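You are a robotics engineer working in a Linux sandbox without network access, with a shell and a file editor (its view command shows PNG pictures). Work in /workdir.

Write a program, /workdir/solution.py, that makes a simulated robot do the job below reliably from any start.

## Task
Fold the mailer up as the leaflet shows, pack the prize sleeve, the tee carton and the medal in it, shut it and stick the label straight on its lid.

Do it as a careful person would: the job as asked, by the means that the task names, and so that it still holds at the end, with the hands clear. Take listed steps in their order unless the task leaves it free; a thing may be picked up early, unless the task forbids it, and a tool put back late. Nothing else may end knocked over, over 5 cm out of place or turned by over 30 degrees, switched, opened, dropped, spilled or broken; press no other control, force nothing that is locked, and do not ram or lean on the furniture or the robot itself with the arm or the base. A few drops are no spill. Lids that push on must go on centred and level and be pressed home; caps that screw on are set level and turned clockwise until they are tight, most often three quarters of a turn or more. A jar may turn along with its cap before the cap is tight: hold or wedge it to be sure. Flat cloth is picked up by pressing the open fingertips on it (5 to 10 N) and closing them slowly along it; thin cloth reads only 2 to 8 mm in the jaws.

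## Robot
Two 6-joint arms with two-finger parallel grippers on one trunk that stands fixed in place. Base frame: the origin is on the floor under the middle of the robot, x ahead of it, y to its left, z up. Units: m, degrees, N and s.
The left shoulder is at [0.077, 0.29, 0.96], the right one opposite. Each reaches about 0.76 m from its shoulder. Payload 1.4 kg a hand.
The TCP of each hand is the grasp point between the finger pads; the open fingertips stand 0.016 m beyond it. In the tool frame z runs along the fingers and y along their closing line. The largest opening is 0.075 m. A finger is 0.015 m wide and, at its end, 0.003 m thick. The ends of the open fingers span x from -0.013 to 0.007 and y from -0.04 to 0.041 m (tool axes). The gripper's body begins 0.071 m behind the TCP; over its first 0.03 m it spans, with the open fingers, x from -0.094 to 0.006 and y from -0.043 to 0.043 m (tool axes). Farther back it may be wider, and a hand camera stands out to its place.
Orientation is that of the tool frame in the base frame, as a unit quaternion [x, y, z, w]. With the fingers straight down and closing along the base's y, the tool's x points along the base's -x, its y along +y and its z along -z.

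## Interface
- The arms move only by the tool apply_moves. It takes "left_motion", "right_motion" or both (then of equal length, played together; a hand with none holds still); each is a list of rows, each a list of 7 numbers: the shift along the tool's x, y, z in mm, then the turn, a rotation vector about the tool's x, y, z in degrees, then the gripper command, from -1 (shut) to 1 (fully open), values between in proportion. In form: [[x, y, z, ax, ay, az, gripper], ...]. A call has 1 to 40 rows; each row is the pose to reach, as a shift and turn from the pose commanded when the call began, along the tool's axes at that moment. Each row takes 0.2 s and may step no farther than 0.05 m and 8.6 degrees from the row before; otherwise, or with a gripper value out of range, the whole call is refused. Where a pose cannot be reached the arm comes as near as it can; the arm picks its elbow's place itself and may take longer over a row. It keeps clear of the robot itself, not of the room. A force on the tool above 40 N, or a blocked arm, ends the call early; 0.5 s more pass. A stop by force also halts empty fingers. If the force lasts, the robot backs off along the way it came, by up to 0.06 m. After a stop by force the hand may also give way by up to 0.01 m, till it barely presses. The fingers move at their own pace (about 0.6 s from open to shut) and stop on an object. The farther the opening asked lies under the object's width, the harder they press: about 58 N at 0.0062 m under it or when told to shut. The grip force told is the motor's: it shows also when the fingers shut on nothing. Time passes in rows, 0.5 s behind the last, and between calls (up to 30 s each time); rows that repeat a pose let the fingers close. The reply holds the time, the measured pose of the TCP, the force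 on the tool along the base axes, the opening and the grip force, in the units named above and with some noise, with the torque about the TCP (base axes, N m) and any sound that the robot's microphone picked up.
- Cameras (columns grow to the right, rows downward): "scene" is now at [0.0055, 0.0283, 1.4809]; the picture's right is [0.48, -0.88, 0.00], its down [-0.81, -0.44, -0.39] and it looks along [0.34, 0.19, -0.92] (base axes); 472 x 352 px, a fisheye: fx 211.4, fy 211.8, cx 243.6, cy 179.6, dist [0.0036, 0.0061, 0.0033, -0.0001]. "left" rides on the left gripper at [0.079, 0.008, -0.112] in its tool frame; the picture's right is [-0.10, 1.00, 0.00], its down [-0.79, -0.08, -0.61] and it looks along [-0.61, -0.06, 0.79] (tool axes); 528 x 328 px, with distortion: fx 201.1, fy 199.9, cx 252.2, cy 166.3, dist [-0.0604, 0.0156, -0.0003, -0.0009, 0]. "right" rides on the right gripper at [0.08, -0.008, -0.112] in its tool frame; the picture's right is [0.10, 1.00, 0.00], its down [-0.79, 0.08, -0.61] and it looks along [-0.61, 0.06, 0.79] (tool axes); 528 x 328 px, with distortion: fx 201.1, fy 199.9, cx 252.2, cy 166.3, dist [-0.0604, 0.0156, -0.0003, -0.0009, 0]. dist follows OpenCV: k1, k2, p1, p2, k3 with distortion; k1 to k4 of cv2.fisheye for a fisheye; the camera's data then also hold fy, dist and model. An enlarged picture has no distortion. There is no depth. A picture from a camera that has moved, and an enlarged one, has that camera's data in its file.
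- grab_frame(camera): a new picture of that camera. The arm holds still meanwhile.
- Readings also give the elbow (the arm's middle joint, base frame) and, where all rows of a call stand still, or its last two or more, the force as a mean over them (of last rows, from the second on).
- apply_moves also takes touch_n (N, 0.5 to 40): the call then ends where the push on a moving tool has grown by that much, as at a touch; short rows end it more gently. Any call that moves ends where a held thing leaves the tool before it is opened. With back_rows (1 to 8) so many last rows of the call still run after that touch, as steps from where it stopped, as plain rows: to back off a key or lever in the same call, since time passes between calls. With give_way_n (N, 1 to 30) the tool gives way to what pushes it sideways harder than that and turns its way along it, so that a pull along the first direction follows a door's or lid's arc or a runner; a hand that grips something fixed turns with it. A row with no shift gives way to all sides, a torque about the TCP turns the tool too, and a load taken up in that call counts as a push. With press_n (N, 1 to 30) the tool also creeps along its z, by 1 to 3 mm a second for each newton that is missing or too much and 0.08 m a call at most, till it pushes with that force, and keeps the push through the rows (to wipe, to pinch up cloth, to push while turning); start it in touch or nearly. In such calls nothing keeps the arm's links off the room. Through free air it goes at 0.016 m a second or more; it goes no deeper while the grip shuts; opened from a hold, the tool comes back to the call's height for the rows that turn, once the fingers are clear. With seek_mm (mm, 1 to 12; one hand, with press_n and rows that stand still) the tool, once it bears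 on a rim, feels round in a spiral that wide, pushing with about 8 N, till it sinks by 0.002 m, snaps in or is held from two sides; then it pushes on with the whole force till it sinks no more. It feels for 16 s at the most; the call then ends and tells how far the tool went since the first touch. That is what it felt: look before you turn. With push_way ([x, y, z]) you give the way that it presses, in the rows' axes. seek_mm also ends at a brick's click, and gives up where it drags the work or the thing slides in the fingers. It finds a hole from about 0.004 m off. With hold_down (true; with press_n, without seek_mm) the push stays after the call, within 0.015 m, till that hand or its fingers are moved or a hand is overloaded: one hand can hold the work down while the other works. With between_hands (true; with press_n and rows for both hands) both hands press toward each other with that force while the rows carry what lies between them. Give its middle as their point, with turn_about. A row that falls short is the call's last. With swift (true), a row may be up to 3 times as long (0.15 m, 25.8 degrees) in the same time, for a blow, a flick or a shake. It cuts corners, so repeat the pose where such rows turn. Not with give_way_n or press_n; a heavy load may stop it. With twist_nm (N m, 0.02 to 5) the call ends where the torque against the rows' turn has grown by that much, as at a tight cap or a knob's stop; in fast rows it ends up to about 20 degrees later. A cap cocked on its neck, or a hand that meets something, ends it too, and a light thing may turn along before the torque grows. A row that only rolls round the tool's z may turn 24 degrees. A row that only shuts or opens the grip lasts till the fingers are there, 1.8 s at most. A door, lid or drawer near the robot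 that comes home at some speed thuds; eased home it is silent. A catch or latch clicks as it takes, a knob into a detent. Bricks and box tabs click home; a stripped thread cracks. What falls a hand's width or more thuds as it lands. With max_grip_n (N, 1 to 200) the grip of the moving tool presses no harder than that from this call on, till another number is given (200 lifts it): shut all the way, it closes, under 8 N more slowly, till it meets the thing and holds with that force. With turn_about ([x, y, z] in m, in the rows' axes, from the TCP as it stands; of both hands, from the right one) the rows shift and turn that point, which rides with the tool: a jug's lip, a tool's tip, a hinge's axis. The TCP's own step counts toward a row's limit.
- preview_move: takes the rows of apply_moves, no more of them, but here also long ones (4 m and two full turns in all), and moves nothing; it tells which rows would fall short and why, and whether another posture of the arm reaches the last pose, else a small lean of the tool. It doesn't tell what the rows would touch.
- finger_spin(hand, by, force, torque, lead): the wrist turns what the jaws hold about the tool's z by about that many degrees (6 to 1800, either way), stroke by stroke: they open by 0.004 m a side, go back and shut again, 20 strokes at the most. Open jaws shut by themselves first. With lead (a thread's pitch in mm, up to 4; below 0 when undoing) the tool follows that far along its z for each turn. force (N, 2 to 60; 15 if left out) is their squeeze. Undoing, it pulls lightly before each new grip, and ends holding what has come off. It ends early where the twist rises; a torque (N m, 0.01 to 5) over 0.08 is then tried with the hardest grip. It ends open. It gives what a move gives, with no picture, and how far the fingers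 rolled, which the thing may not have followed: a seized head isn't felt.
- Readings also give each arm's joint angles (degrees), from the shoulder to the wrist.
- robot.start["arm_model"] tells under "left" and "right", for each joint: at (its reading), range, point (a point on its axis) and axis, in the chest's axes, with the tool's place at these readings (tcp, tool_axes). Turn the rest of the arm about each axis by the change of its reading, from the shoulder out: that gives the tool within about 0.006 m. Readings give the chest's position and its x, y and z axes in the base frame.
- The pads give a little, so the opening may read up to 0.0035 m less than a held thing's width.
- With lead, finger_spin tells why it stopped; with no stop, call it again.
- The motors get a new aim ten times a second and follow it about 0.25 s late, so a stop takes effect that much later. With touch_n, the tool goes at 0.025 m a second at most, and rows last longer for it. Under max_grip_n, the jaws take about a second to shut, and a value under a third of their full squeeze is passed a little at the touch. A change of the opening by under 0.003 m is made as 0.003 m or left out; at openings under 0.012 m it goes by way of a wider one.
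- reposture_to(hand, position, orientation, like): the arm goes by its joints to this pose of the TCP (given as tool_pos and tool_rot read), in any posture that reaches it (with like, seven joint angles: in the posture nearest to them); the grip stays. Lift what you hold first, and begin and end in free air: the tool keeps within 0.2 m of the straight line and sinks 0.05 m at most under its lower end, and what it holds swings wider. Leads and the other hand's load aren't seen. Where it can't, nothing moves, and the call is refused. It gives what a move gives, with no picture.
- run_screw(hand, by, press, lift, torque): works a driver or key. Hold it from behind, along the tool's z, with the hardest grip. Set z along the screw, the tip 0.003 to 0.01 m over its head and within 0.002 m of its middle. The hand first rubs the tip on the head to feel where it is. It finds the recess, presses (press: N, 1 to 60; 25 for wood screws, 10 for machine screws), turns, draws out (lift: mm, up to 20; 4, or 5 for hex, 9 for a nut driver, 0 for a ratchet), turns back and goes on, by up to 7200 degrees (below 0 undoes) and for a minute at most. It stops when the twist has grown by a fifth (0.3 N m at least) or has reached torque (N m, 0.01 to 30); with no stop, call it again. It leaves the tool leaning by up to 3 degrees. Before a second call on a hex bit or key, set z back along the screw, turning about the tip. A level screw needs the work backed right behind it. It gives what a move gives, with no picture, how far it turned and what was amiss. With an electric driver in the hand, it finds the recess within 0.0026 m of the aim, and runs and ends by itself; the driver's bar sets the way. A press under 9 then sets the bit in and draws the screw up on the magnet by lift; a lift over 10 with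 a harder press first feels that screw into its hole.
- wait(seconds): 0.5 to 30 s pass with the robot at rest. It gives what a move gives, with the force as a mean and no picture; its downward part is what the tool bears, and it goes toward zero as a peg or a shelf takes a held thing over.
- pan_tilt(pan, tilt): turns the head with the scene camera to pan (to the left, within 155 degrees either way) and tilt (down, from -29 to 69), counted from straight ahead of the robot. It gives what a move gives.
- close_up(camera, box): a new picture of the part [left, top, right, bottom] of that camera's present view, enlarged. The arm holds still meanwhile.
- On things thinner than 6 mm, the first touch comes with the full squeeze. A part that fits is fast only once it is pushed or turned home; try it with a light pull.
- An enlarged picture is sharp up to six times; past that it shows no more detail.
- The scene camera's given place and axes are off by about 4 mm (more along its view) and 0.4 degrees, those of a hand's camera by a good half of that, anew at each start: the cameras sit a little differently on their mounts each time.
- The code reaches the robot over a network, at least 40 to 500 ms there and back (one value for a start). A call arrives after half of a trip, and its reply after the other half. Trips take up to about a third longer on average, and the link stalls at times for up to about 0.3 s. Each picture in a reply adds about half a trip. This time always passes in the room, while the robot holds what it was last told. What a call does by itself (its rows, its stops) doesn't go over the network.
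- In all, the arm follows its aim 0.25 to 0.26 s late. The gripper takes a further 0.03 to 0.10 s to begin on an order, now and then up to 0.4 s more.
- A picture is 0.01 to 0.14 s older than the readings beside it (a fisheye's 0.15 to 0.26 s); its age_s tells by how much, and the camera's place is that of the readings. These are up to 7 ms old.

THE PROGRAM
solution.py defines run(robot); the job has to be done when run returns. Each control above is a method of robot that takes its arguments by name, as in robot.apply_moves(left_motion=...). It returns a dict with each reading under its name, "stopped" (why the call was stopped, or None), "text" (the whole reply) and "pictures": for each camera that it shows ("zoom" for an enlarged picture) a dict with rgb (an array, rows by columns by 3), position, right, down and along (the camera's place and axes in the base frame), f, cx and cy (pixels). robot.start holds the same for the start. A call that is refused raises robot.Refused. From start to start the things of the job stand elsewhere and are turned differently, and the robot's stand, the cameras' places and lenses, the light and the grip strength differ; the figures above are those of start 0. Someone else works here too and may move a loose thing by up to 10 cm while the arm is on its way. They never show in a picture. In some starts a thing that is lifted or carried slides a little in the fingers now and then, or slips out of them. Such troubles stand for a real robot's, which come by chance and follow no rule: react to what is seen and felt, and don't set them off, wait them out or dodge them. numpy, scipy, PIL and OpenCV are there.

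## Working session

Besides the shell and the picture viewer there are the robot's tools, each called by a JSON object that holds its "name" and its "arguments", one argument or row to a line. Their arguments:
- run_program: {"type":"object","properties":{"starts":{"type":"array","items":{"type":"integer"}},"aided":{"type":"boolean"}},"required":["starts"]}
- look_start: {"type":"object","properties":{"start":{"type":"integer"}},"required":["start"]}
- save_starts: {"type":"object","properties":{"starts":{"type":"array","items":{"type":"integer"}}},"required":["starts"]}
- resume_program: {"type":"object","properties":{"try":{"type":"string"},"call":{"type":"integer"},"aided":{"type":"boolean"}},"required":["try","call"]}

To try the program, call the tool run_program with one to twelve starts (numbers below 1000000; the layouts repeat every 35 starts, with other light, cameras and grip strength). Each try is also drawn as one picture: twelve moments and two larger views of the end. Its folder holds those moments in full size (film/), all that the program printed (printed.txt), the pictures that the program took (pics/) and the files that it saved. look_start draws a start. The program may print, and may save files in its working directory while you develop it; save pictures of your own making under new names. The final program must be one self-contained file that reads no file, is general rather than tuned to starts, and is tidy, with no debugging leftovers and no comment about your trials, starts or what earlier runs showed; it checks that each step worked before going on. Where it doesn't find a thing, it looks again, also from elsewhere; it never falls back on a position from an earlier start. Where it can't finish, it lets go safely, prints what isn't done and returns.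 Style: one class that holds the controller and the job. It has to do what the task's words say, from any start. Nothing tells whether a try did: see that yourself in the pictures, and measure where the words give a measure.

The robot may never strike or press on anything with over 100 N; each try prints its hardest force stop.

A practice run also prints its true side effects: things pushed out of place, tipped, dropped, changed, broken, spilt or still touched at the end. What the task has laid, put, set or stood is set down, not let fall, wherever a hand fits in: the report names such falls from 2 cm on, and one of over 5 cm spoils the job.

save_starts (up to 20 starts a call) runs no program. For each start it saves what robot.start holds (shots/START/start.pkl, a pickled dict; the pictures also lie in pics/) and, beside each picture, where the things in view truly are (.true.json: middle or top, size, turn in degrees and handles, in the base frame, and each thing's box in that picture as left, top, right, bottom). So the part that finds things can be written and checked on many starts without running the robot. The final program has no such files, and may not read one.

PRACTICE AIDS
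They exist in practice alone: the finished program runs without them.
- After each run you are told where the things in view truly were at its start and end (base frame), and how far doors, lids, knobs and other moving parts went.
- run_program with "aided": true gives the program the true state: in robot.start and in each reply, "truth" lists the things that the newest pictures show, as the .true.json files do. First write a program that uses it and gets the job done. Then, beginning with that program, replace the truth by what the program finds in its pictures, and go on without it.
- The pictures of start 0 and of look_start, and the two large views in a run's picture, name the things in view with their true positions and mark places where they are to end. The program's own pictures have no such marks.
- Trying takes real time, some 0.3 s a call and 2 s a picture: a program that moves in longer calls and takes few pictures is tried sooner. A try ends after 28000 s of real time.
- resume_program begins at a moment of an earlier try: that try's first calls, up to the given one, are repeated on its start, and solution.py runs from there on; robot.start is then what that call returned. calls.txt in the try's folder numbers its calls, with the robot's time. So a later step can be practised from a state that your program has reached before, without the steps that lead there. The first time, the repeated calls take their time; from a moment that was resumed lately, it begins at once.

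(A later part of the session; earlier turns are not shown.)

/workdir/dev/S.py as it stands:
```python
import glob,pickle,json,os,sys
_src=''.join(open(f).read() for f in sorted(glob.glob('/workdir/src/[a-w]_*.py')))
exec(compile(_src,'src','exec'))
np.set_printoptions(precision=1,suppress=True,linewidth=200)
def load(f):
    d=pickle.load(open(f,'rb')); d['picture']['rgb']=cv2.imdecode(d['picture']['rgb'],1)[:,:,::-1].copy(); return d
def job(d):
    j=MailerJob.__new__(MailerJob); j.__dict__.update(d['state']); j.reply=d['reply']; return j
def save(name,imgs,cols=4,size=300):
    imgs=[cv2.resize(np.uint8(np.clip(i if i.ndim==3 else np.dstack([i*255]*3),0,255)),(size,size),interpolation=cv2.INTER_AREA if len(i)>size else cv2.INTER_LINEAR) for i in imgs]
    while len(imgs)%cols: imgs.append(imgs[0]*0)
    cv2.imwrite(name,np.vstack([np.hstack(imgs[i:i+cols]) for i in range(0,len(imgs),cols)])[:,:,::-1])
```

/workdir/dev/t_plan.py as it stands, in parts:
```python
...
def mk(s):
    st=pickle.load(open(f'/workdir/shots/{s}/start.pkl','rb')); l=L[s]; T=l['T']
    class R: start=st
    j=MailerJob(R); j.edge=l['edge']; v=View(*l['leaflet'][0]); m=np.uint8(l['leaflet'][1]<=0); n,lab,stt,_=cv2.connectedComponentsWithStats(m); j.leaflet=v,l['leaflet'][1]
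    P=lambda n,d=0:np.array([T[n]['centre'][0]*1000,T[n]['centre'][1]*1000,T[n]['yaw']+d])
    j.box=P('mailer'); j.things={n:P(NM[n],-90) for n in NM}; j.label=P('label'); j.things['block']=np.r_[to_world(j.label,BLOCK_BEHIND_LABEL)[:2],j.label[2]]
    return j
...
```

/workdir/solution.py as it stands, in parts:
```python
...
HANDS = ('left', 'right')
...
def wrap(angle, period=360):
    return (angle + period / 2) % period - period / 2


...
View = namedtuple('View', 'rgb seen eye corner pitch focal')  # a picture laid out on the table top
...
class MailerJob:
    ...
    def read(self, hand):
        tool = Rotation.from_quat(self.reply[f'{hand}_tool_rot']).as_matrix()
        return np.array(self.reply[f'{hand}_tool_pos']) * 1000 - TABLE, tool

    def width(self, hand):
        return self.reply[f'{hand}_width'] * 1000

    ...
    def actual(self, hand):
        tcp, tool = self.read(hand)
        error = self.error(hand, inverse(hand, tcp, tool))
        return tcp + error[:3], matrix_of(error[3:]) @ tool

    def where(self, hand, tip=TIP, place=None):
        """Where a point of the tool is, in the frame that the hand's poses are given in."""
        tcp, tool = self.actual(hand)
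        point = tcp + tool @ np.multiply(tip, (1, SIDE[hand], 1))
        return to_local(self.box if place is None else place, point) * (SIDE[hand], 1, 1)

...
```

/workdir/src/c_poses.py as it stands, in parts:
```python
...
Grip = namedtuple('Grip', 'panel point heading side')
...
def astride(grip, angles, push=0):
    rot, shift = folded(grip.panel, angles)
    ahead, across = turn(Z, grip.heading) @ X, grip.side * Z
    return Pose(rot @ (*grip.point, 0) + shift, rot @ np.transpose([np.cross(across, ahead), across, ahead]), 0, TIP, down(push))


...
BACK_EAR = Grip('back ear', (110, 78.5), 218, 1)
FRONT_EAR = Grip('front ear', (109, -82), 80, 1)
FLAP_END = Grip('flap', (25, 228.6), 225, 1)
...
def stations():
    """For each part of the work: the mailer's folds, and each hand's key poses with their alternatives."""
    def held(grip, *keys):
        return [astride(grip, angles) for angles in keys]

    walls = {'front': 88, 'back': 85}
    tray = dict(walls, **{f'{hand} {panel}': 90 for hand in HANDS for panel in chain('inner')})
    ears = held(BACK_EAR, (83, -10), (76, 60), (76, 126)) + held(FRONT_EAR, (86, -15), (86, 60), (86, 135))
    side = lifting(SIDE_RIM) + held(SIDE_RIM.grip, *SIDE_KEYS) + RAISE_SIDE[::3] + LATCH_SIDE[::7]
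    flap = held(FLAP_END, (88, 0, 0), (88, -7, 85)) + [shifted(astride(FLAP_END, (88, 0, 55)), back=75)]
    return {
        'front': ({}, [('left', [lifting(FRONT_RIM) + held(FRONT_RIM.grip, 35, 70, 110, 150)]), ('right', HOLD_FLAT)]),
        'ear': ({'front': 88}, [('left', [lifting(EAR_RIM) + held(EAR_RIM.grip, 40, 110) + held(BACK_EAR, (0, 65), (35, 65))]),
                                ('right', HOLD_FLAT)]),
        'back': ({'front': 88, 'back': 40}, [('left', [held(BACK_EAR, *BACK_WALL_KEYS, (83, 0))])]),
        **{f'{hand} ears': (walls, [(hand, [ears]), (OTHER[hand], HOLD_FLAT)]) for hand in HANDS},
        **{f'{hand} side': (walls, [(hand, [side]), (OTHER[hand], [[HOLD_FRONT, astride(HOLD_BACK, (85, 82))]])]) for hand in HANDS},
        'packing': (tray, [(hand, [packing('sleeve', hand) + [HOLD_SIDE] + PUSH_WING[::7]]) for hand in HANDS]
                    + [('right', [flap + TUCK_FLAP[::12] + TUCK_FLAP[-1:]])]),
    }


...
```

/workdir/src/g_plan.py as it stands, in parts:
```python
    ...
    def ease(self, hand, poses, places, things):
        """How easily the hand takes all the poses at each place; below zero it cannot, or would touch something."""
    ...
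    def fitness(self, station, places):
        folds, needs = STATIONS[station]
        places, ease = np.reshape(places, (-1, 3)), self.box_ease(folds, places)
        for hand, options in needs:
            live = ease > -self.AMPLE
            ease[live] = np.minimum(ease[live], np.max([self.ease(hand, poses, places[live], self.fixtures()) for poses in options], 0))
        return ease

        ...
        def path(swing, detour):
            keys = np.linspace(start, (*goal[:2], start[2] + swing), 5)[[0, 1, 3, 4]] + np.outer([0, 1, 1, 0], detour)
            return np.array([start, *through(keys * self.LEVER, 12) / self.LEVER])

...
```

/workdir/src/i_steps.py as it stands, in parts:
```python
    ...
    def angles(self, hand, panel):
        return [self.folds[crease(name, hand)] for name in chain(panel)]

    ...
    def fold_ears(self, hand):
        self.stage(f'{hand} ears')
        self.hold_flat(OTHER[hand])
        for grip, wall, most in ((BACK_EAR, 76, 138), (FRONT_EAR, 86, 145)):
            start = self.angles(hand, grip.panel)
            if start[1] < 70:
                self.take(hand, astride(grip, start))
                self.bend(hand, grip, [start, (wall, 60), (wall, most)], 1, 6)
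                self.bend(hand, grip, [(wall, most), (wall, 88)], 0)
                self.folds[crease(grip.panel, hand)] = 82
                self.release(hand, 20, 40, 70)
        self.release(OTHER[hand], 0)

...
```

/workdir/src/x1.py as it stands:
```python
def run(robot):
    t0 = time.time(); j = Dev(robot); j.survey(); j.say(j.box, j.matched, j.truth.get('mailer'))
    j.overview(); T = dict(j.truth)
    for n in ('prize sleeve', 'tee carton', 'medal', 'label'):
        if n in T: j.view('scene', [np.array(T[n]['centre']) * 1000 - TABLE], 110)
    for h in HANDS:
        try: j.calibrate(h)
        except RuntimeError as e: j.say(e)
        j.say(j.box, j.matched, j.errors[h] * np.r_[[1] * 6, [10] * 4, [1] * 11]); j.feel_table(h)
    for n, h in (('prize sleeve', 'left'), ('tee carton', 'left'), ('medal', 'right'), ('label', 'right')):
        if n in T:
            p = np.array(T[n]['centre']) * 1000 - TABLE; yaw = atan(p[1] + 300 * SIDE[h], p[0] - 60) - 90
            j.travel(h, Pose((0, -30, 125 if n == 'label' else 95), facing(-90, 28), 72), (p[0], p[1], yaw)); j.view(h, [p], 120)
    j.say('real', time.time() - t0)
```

```bash
cd /workdir && cat > src/z_dev.py <<'EOF'


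# ================================================================ development only
import pickle, time, traceback, os, zlib, base64, sys
np.set_printoptions(precision=1, suppress=True, linewidth=220)
LOG = open('log.txt', 'w')
def log(*a): print(*a, file=LOG, flush=True)
SHORT = {'front wall': 'front', 'back wall': 'back', 'lid': 'lid', 'tuck flap': 'flap'}
for _s in HANDS:
    for _k, _v in {'outer wall': 'outer', 'wall top': 'top', 'inner wall': 'inner', 'front ear': 'front ear', 'back ear': 'back ear', 'lid wing': 'wing'}.items(): SHORT[f'{_s} {_k}'] = f'{_s} {_v}'
def abbr(n): return {'front': 'F', 'back': 'B', 'lid': 'L', 'flap': 'T'}.get(n) or n[0].upper() + ''.join(w[0] for w in n.split()[1:])
class Halt(Exception): pass
class Dev(MailerJob):
    n = 0; truth = {}; index = 0; STOP = 99; TRIES = 99
    def say(self, *a): log(f'[{self.n} {self.reply["time_s"]:.0f}s]', *a)
    def call(self, control, **k):
        try: r = super().call(control, **k)
        except Exception as e:
            self.n += 1; self.say('REFUSED', str(e)[:300]); raise
        self.n += 1
        if control in ('apply_moves', 'wait'):
            for line in r['text'].split('\n'):
                key = line.split(':')[0]
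                if not (key.startswith(('time_s', 'left_', 'right_', 'chest', 'head pan', 'truth', 'stops so far')) or 'joints allow' in key): self.say('  !', self.stack(), line[:200])
            with open('moves.txt', 'a') as f:
                print(self.n, self.stack(), *(f"{h[0]} tip {self.where(h) if self.box is not None else ''} lag {self.actual(h)[0] - self.aim[h][0]} w {self.width(h):.1f} F {np.array(r[h + '_ft_force']).round()}" for h in HANDS if h + '_motion' in k), file=f)
        if r.get('pictures') and control in ('grab_frame', 'close_up'):
            self.truth = {t['name']: t for t in r.get('truth') or []}
            pic = dict(next(iter(r['pictures'].values()))); pic['rgb'] = cv2.imencode('.png', pic['rgb'][:, :, ::-1])[1]
            with open(f'p_{self.n:04d}.pkl', 'wb') as f:
                pickle.dump(dict(source=k['camera'], control=control, picture=pic, stack=self.stack(), reply={a: b for a, b in self.reply.items() if a not in ('pictures', 'arm_model', 'text')}, truth=self.truth, state=self.state(False)), f)
        return r
    def stack(self):
        f, names = sys._getframe(), []
        while f: names.append(f.f_code.co_name); f = f.f_back
        names = [n for n in names[::-1] if hasattr(MailerJob, n) and n not in ('call', 'send', 'run', 'attempt', 'fold')]
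        return '>'.join(n for n, m in zip(names, [None] + names) if n != m)
    def state(self, full=True):
        s = {k: v for k, v in self.__dict__.items() if k not in ('robot', 'reply', 'scene', 'truth', 'leaflet', 'STOP', 'TRIES')}
        if full and self.leaflet is not None:
            v = self.leaflet[0]; s['leaflet'] = (tuple(v._replace(rgb=None, seen=None)), np.uint8(np.minimum(self.leaflet[1].round(), 255)))
            s['scene'] = dict(self.scene, rgb=np.zeros_like(self.scene['rgb']))
        return s
    def restore(self, blob):
        s = pickle.loads(zlib.decompress(base64.b64decode(blob))); s['leaflet'] = View(*s['leaflet'][0]), np.float64(s['leaflet'][1]); self.__dict__.update(s)
    def true_place(self, name, d=0):
        t = self.truth.get(name)
        return t and 'centre' in t and np.array([t['centre'][0] * 1000, t['centre'][1] * 1000, t['yaw'] + d])
    def watch(self, doubts=None):
        self.doubts = doubts
        try: super().watch(doubts)
        finally:
            T = {SHORT.get(n[7:]): t.get('now') for n, t in self.truth.items() if SHORT.get(n[7:])}; p = self.true_place('mailer')
            self.say('watch', self.box, f'm{self.matched:.2f}', '' if p is None or self.box is None else f"err {wrap(self.box - p)} tilt {self.truth['mailer']['tilt']}",
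                     ' '.join(f"{abbr(n)}={a:.0f}" + (f"({T[n]:.0f})" if n in T and abs(T[n] - a) > 2.5 else '') for n, a in self.folds.items() if max(abs(a), abs(T.get(n, 0))) > 3.5))
    def measure(self, name, near, base=0, source='scene'):
        r = super().measure(name, near, base, source); p = self.true_place({'sleeve': 'prize sleeve'}.get(name, name), 0 if name == 'label' else -90)
        self.say('measure', name, source, r, '' if p is None or r is None else f"err {wrap(r - p, np.array([999, 999, 90]))}"); return r
    def check_grip(self, hand, *a): self.say('grip', self.stack(), hand, f'{self.width(hand):.1f}'); super().check_grip(hand, *a)
    def plan(self): super().plan(); self.say('plan edge', self.edge, {n: f'{p} {self.fitness(n, p)[0]:.0f}' for n, p in self.stations.items()})
    def calibrate(self, hand): super().calibrate(hand); self.say('errors', hand, self.errors[hand] * np.r_[[1] * 6, [10] * 4, [1] * 11])
    def shift(self, name, used): self.say('SHIFT', name, self.things.get(name)); super().shift(name, used); self.say('shifted to', self.things.get(name))
    def steps(self):
        def wrapped(index, name, step):
            def go():
                if index >= self.STOP: raise Halt
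                self.index = index
                with open(f'ck_{self.n:04d}.b64', 'wb') as f: f.write(base64.b64encode(zlib.compress(pickle.dumps(self.state()))))
                self.say('== STEP', index, name)
                try: return step()
                except (RuntimeError, self.robot.Refused) as e:
                    self.say('FAILED', name, ':', str(e)[:150], '/', e.__context__, [f.name for f in traceback.extract_tb(e.__traceback__)][2:]); print('retry', self.n, name, ':', str(e)[:80])
                    self.TRIES -= 1
                    if self.TRIES <= 0: raise Halt
                    raise
            return go
        return {name: wrapped(i, name, step) for i, (name, step) in enumerate(super().steps().items()) if i >= self.index}
    def run(self):
        t = time.time()
        try: super().run()
        except Halt: print('halt at', self.index)
        except Exception: log(traceback.format_exc()); print(traceback.format_exc()[-400:])
        self.say('END real', round(time.time() - t), 'cpu', round(time.process_time()))
EOF
cat > dev/mk <<'EOF'
#!/usr/bin/env python3
# usage: mk [stop=N] [tries=N] [from=RUN:CALL] [x=file]
import sys,glob
a=dict(x.split('=') for x in sys.argv[1:])
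s=''.join(open(f).read() for f in sorted(glob.glob('/workdir/src/[a-w]_*.py')))+open('/workdir/src/z_dev.py').read()
if 'x' in a: s+=open('/workdir/src/'+a['x']).read()
s+='def run(robot):\n    j = Dev(robot)\n'
if 'from' in a:
    r,c=a['from'].split(':'); f=glob.glob(f'/workdir/runs/{r}/ck_{int(c):04d}.b64')[0]; s+=f'    j.restore({open(f).read()!r})\n'
s+=f"    j.STOP, j.TRIES = {a.get('stop',99)}, {a.get('tries',99)}\n    j.run()\n"
open('/workdir/solution.py','w').write(s); compile(s,'s','exec')
EOF
chmod +x dev/mk; rm src/x1.py
python3 - <<'EOF'
import sys; sys.path.insert(0,'/workdir/dev')
from t_plan import *
j=mk(12)
grid = np.array(list(product(range(300, 541, 15), range(-120, 301, 20), range(-138, 1, 6))), float)
j.AMPLE=20.
for bh,fh,b0,f0 in [(218,80,3,3),(218,80,3,-5),(218,90,3,3),(218,90,3,-5),(226,90,3,3),(218,80,6,6)]:
  B=BACK_EAR._replace(heading=bh);F=FRONT_EAR._replace(heading=fh)
  ears=[astride(B,a) for a in ((83,b0),(76,60),(76,138))]+[astride(F,a) for a in ((86,f0),(86,60),(86,145))]
  e=j.ease('left',ears,grid,{}); print(bh,fh,b0,f0,e.max(),grid[e.argmax()],(e>8).sum())
EOF
```

```text
218 80 3 3 20.0 [ 300.  -40. -120.] 717
218 80 3 -5 17.65623002721273 [480. 280. -72.] 449
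218 90 3 3 20.0 [ 300.  -80. -120.] 901
218 90 3 -5 20.0 [ 315.  -40. -120.] 649
226 90 3 3 20.0 [ 300.  -80. -126.] 1119
218 80 6 6 20.0 [ 300. -120. -126.] 973
```

```bash
cd /workdir && python3 - <<'EOF'
import re
p='src/c_poses.py'; s=open(p).read()
s=s.replace("held(BACK_EAR, (83, -10), (76, 60), (76, 126)) + held(FRONT_EAR, (86, -15), (86, 60), (86, 135))","held(BACK_EAR, (83, 2), (76, 60), (76, 138)) + held(FRONT_EAR, (86, 2), (86, 60), (86, 145))")
s=s.replace("FRONT_EAR = Grip('front ear', (109, -82), 80, 1)","FRONT_EAR = Grip('front ear', (109, -82), 83, 1)")
open(p,'w').write(s)
p='src/i_steps.py'; s=open(p).read()
s=s.replace("""            start = self.angles(hand, grip.panel)
            if start[1] < 70:""","""            start = np.maximum(self.angles(hand, grip.panel), 2)
            if start[1] < 70:""")
open(p,'w').write(s)
EOF
dev/mk tries=4; (time python3 dev/dry3.py 12) 2>&1 | tail -6
```

```text
12 (420,60,-48) (405,80,-54) (435,100,-84) (435,100,-84) (405,40,-78) (405,40,-84) (405,40,-84) (405,40,-84) calls 279 pics 85 852s cpu 50
    front:med e9 l30 ->(340,-260) gap30 | front:tee e9 l30 ->(500,440) gap35 | front:sle e9 l30 ->(620,380) gap75 ## label on:arms=-9

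real	0m51.136s
user	0m49.098s
sys	0m2.014s
```

{"name": "run_program", "arguments": {
  "starts": [12,0,3,7],
  "aided": true
}}

```text
start 12: the program ran to its end; ended at 253 s after 136 calls; force stops 0; side effects: pz balls broken; picture: runs/070_start12/film.png
truly, at the start (base frame, m): mailer middle [0.384, 0.056, 0.741], turned -91.0 degrees; prize sleeve middle [0.609, 0.286, 0.761], turned -170.0 degrees; mailer inside top [0.388, 0.056, 0.743], turned -91.0 degrees; tee carton middle [0.455, 0.383, 0.749], turned 111.0 degrees; medal middle [0.355, -0.209, 0.749], turned -172.0 degrees; label middle [0.602, -0.17, 0.804], turned -97.0 degrees; mailer right front ear middle [0.307, -0.044, 0.741], turned to -0.0 degrees (shut 90.0, open 0.0); mailer right outer wall middle [0.383, -0.056, 0.741], turned to -0.0 degrees (shut 90.0, open 0.0); mailer right wall top middle [0.383, -0.088, 0.741], turned to -0.0 degrees (shut 90.0, open 0.0); mailer front wall middle [0.307, 0.057, 0.741], turned to 0.0 degrees (shut 90.0, open 0.0); mailer right inner wall middle [0.382, -0.119, 0.741], turned to -0.0 degrees (shut 90.0, open 0.0); mailer right back ear middle [0.459, -0.046, 0.741], turned to 0.0 degrees (shut 90.0, open 0.0); mailer left front ear middle [0.309, 0.158, 0.741], turned to -0.0 degrees (shut 90.0, open 0.0); mailer back wall middle [0.462, 0.055, 0.741], turned to -0.0 degrees (shut 90.0, open 0.0); mailer left outer wall middle [0.385, 0.168, 0.741], turned to -0.0 degrees (shut 90.0, open 0.0); mailer right lid wing middle [0.537, -0.038, 0.741], turned to 0.0 degrees (shut 90.0, open 0.0)
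truly, at the end (base frame, m): mailer middle [0.427, 0.058, 0.742], turned -51.0 degrees; prize sleeve middle [0.62, 0.401, 0.761], turned -180.0 degrees; mailer inside top [0.43, 0.06, 0.743], turned -51.0 degrees; tee carton middle [0.377, 0.398, 0.749], turned 150.0 degrees; medal middle [0.355, -0.209, 0.749], turned -172.0 degrees; label middle [0.602, -0.17, 0.804], turned -97.0 degrees; mailer front wall middle [0.368, 0.009, 0.746], turned to 9.7 degrees (shut 90.0, open 0.0); mailer right front ear middle [0.433, -0.068, 0.746], turned to 0.0 degrees (shut 90.0, open 0.0); mailer left front ear middle [0.305, 0.088, 0.746], turned to 0.0 degrees (shut 90.0, open 0.0); mailer right outer wall middle [0.498, -0.029, 0.742], turned to -0.0 degrees (shut 90.0, open 0.0); mailer right wall top middle [0.518, -0.054, 0.742], turned to 0.1 degrees (shut 90.0, open 0.0); mailer left outer wall middle [0.356, 0.144, 0.742], turned to 0.2 degrees (shut 90.0, open 0.0); mailer right inner wall middle [0.538, -0.078, 0.742], turned to -0.0 degrees (shut 90.0, open 0.0); mailer left wall top middle [0.336, 0.169, 0.742], turned to 0.0 degrees (shut 90.0, open 0.0); mailer back wall middle [0.487, 0.107, 0.742], turned to 0.0 degrees (shut 90.0, open 0.0); mailer right back ear middle [0.55, 0.028, 0.742], turned to 0.0 degrees (shut 90.0, open 0.0)
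truly, parts that move: mailer right front ear turns from 90 (shut) to 0 (open) degrees: -0 at the start, -0 to -0 on the way, 0 at the end; mailer right outer wall turns from 90 (shut) to 0 (open) degrees: -0 at the start, -0 to -0 on the way, -0 at the end; mailer right wall top turns from 90 (shut) to 0 (open) degrees: -0 at the start, -0 to 0.3 on the way, 0.1 at the end; mailer front wall turns from 90 (shut) to 0 (open) degrees: 0 at the start, 0 to 30.2 on the way, 9.7 at the end; mailer right inner wall turns from 90 (shut) to 0 (open) degrees: -0 at the start, -0 to -0 on the way, -0 at the end; mailer right back ear turns from 90 (shut) to 0 (open) degrees: 0 at the start, 0 to 0 on the way, 0 at the end; mailer left front ear turns from 90 (shut) to 0 (open) degrees: -0 at the start, -0 to -0 on the way, 0 at the end; mailer back wall turns from 90 (shut) to 0 (open) degrees: -0 at the start, -0 to -0 on the way, 0 at the end
retry 115 folding the front wall : the mailer was moved
retry 122 folding the front wall : the medal was not found
retry 129 folding the front wall : the medal was not found
retry 136 folding the front wall : the medal was not found
halt at 3

start 0: the program ran to its end; ended at 200 s after 100 calls; force stops 0; side effects: none; picture: runs/070_start0/film.png
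truly, at the start (base frame, m): mailer middle [0.488, -0.029, 0.741], turned 128.0 degrees; prize sleeve middle [0.713, 0.239, 0.761], turned 170.0 degrees; mailer inside top [0.485, -0.032, 0.743], turned 128.0 degrees; tee carton middle [0.38, 0.276, 0.749], turned 98.0 degrees; medal middle [0.486, -0.264, 0.749], turned 179.0 degrees; label middle [0.644, -0.265, 0.804], turned -62.0 degrees; mailer right inner wall middle [0.38, 0.108, 0.741], turned to -0.0 degrees (shut 90.0, open 0.0); mailer right wall top middle [0.399, 0.083, 0.741], turned to -0.0 degrees (shut 90.0, open 0.0); mailer right outer wall middle [0.419, 0.058, 0.741], turned to -0.0 degrees (shut 90.0, open 0.0); mailer right back ear middle [0.366, 0.003, 0.741], turned to 0.0 degrees (shut 90.0, open 0.0); mailer right lid wing middle [0.31, -0.052, 0.741], turned to 0.0 degrees (shut 90.0, open 0.0); mailer right front ear middle [0.485, 0.097, 0.741], turned to -0.0 degrees (shut 90.0, open 0.0); mailer back wall middle [0.427, -0.078, 0.741], turned to -0.0 degrees (shut 90.0, open 0.0); mailer lid middle [0.368, -0.125, 0.741], turned to -0.0 degrees (shut 90.0, open 0.0); mailer front wall middle [0.549, 0.019, 0.741], turned to 0.0 degrees (shut 90.0, open 0.0); mailer tuck flap middle [0.311, -0.169, 0.741], turned to -0.0 degrees (shut 90.0, open 0.0)
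truly, at the end (base frame, m): mailer middle [0.488, -0.029, 0.741], turned 128.0 degrees; prize sleeve middle [0.713, 0.239, 0.761], turned 170.0 degrees; mailer inside top [0.485, -0.032, 0.743], turned 128.0 degrees; tee carton middle [0.377, 0.425, 0.749], turned 151.0 degrees; medal middle [0.486, -0.264, 0.749], turned 179.0 degrees; label middle [0.644, -0.265, 0.804], turned -62.0 degrees; mailer tuck flap middle [0.311, -0.169, 0.741], turned to -0.0 degrees (shut 90.0, open 0.0); mailer left lid wing middle [0.425, -0.197, 0.741], turned to 0.0 degrees (shut 90.0, open 0.0); mailer lid middle [0.368, -0.125, 0.741], turned to -0.0 degrees (shut 90.0, open 0.0); mailer right inner wall middle [0.38, 0.108, 0.741], turned to -0.0 degrees (shut 90.0, open 0.0)
truly, parts that move: mailer right inner wall turns from 90 (shut) to 0 (open) degrees: -0 at the start, -0 to -0 on the way, -0 at the end; mailer right wall top turns from 90 (shut) to 0 (open) degrees: -0 at the start, -0 to -0 on the way, -0 at the end; mailer right outer wall turns from 90 (shut) to 0 (open) degrees: -0 at the start, -0 to -0 on the way, -0 at the end; mailer right back ear turns from 90 (shut) to 0 (open) degrees: 0 at the start, 0 to 0 on the way, 0 at the end; mailer right lid wing turns from 90 (shut) to 0 (open) degrees: 0 at the start, 0 to 0 on the way, 0 at the end; mailer right front ear turns from 90 (shut) to 0 (open) degrees: -0 at the start, -0 to -0 on the way, -0 at the end; mailer back wall turns from 90 (shut) to 0 (open) degrees: -0 at the start, -0 to -0 on the way, -0 at the end; mailer lid turns from 90 (shut) to 0 (open) degrees: -0 at the start, -0 to -0 on the way, -0 at the end
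retry 76 folding the front wall : the sleeve was moved
retry 84 folding the front wall : the sleeve was moved
retry 92 folding the front wall : the sleeve was moved
retry 100 folding the front wall : the sleeve was moved
halt at 3

start 3: the program ran to its end; ended at 686 s after 375 calls; force stops 0; side effects: none; picture: runs/070_start3/film.png
truly, at the start (base frame, m): mailer middle [0.353, -0.045, 0.741], turned -68.0 degrees; prize sleeve middle [0.523, 0.247, 0.761], turned -86.0 degrees; mailer inside top [0.357, -0.043, 0.743], turned -68.0 degrees; tee carton middle [0.343, 0.263, 0.749], turned 36.0 degrees; medal middle [0.25, -0.315, 0.749], turned -64.0 degrees; label middle [0.401, -0.306, 0.804], turned -83.0 degrees; mailer left inner wall middle [0.287, 0.117, 0.741], turned to -0.0 degrees (shut 90.0, open 0.0); mailer left wall top middle [0.299, 0.088, 0.741], turned to -0.0 degrees (shut 90.0, open 0.0); mailer right front ear middle [0.321, -0.167, 0.741], turned to -0.0 degrees (shut 90.0, open 0.0); mailer left outer wall middle [0.311, 0.059, 0.741], turned to -0.0 degrees (shut 90.0, open 0.0); mailer right wall top middle [0.407, -0.178, 0.741], turned to -0.0 degrees (shut 90.0, open 0.0); mailer left back ear middle [0.385, 0.078, 0.741], turned to 0.0 degrees (shut 90.0, open 0.0); mailer right outer wall middle [0.395, -0.148, 0.741], turned to -0.0 degrees (shut 90.0, open 0.0); mailer right inner wall middle [0.419, -0.207, 0.741], turned to -0.0 degrees (shut 90.0, open 0.0); label block middle [0.429, -0.303, 0.772], turned -83.0 degrees; mailer left front ear middle [0.244, 0.02, 0.741], turned to -0.0 degrees (shut 90.0, open 0.0)
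truly, at the end (base frame, m): mailer middle [0.387, -0.023, 0.742], turned -50.0 degrees; prize sleeve middle [0.557, 0.379, 0.761], turned -29.0 degrees; mailer inside top [0.39, -0.021, 0.743], turned -50.0 degrees; tee carton middle [0.415, 0.375, 0.749], turned 30.0 degrees; medal middle [0.25, -0.315, 0.749], turned -64.0 degrees; label middle [0.401, -0.306, 0.804], turned -83.0 degrees; label block middle [0.429, -0.303, 0.772], turned -83.0 degrees; mailer left inner wall middle [0.274, 0.11, 0.742], turned to 0.0 degrees (shut 90.0, open 0.0); mailer right front ear middle [0.395, -0.15, 0.742], turned to 0.0 degrees (shut 90.0, open 0.0); mailer left wall top middle [0.294, 0.086, 0.742], turned to 0.0 degrees (shut 90.0, open 0.0); mailer left lid wing middle [0.444, 0.147, 0.742], turned to 0.0 degrees (shut 90.0, open 0.0); mailer left back ear middle [0.38, 0.103, 0.742], turned to 0.0 degrees (shut 90.0, open 0.0)
truly, parts that move: mailer left inner wall turns from 90 (shut) to 0 (open) degrees: -0 at the start, -0 to -0 on the way, 0 at the end; mailer left wall top turns from 90 (shut) to 0 (open) degrees: -0 at the start, -0 to -0 on the way, 0 at the end; mailer right front ear turns from 90 (shut) to 0 (open) degrees: -0 at the start, -0 to -0 on the way, 0 at the end; mailer left outer wall turns from 90 (shut) to 0 (open) degrees: -0 at the start, -0 to -0 on the way, -0 at the end; mailer right wall top turns from 90 (shut) to 0 (open) degrees: -0 at the start, -0 to 0.3 on the way, 0.3 at the end; mailer left back ear turns from 90 (shut) to 0 (open) degrees: 0 at the start, 0 to 0 on the way, 0 at the end; mailer right outer wall turns from 90 (shut) to 0 (open) degrees: -0 at the start, -0 to -0 on the way, -0 at the end; mailer right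 inner wall turns from 90 (shut) to 0 (open) degrees: -0 at the start, -0 to -0 on the way, -0 at the end
retry 165 folding the front wall : the front panel would not lift
retry 235 folding the front wall : the front panel would not lift
retry 305 folding the front wall : the front panel would not lift
retry 375 folding the front wall : the front panel would not lift
halt at 3

start 7: the program ran to its end; ended at 403 s after 174 calls; force stops 0; side effects: none; picture: runs/070_start7/film.png
truly, at the start (base frame, m): mailer middle [0.384, -0.1, 0.741], turned -99.0 degrees; prize sleeve middle [0.421, 0.264, 0.761], turned 2.0 degrees; mailer inside top [0.388, -0.101, 0.743], turned -99.0 degrees; tee carton middle [0.637, 0.115, 0.749], turned -128.0 degrees; medal middle [0.36, -0.384, 0.749], turned -53.0 degrees; label middle [0.59, -0.313, 0.804], turned -78.0 degrees; mailer right outer wall middle [0.367, -0.211, 0.741], turned to -0.0 degrees (shut 90.0, open 0.0); mailer right wall top middle [0.362, -0.242, 0.741], turned to -0.0 degrees (shut 90.0, open 0.0); mailer right front ear middle [0.294, -0.188, 0.741], turned to -0.0 degrees (shut 90.0, open 0.0); mailer right inner wall middle [0.357, -0.273, 0.741], turned to -0.0 degrees (shut 90.0, open 0.0); mailer right back ear middle [0.444, -0.212, 0.741], turned to 0.0 degrees (shut 90.0, open 0.0); mailer front wall middle [0.308, -0.088, 0.741], turned to 0.0 degrees (shut 90.0, open 0.0); mailer back wall middle [0.461, -0.112, 0.741], turned to -0.0 degrees (shut 90.0, open 0.0); mailer right lid wing middle [0.522, -0.215, 0.741], turned to 0.0 degrees (shut 90.0, open 0.0); mailer lid middle [0.536, -0.124, 0.741], turned to -0.0 degrees (shut 90.0, open 0.0); mailer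 left front ear middle [0.325, 0.012, 0.741], turned to -0.0 degrees (shut 90.0, open 0.0)
truly, at the end (base frame, m): mailer middle [0.425, -0.034, 0.742], turned -60.0 degrees; prize sleeve middle [0.576, 0.364, 0.761], turned 1.0 degrees; mailer inside top [0.429, -0.032, 0.743], turned -60.0 degrees; tee carton middle [0.632, -0.442, 0.749], turned -149.0 degrees; medal middle [0.36, -0.384, 0.749], turned -53.0 degrees; label middle [0.59, -0.313, 0.804], turned -78.0 degrees; mailer right front ear middle [0.411, -0.159, 0.747], turned to 0.0 degrees (shut 90.0, open 0.0); mailer left inner wall middle [0.337, 0.117, 0.742], turned to -0.0 degrees (shut 90.0, open 0.0); mailer left wall top middle [0.353, 0.091, 0.742], turned to 0.0 degrees (shut 90.0, open 0.0)
truly, parts that move: mailer right outer wall turns from 90 (shut) to 0 (open) degrees: -0 at the start, -0 to -0 on the way, -0 at the end; mailer right wall top turns from 90 (shut) to 0 (open) degrees: -0 at the start, -0 to 0.3 on the way, 0.3 at the end; mailer right front ear turns from 90 (shut) to 0 (open) degrees: -0 at the start, -0 to -0 on the way, 0 at the end; mailer right inner wall turns from 90 (shut) to 0 (open) degrees: -0 at the start, -0 to -0 on the way, 0 at the end; mailer right back ear turns from 90 (shut) to 0 (open) degrees: 0 at the start, 0 to 0 on the way, 0 at the end; mailer front wall turns from 90 (shut) to 0 (open) degrees: 0 at the start, 0 to 38.2 on the way, 11.1 at the end; mailer back wall turns from 90 (shut) to 0 (open) degrees: -0 at the start, -0 to -0 on the way, -0 at the end; mailer right lid wing turns from 90 (shut) to 0 (open) degrees: 0 at the start, 0 to 0 on the way, 0 at the end
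retry 128 folding the front wall : the left hand holds 0.0 mm instead of 2.7 mm
retry 141 folding the front wall : the left hand holds 0.0 mm instead of 2.7 mm
retry 161 folding the front wall : the left hand holds 0.0 mm instead of 2.7 mm
retry 174 folding the front wall : the left hand holds 0.0 mm instead of 2.7 mm
halt at 3
```

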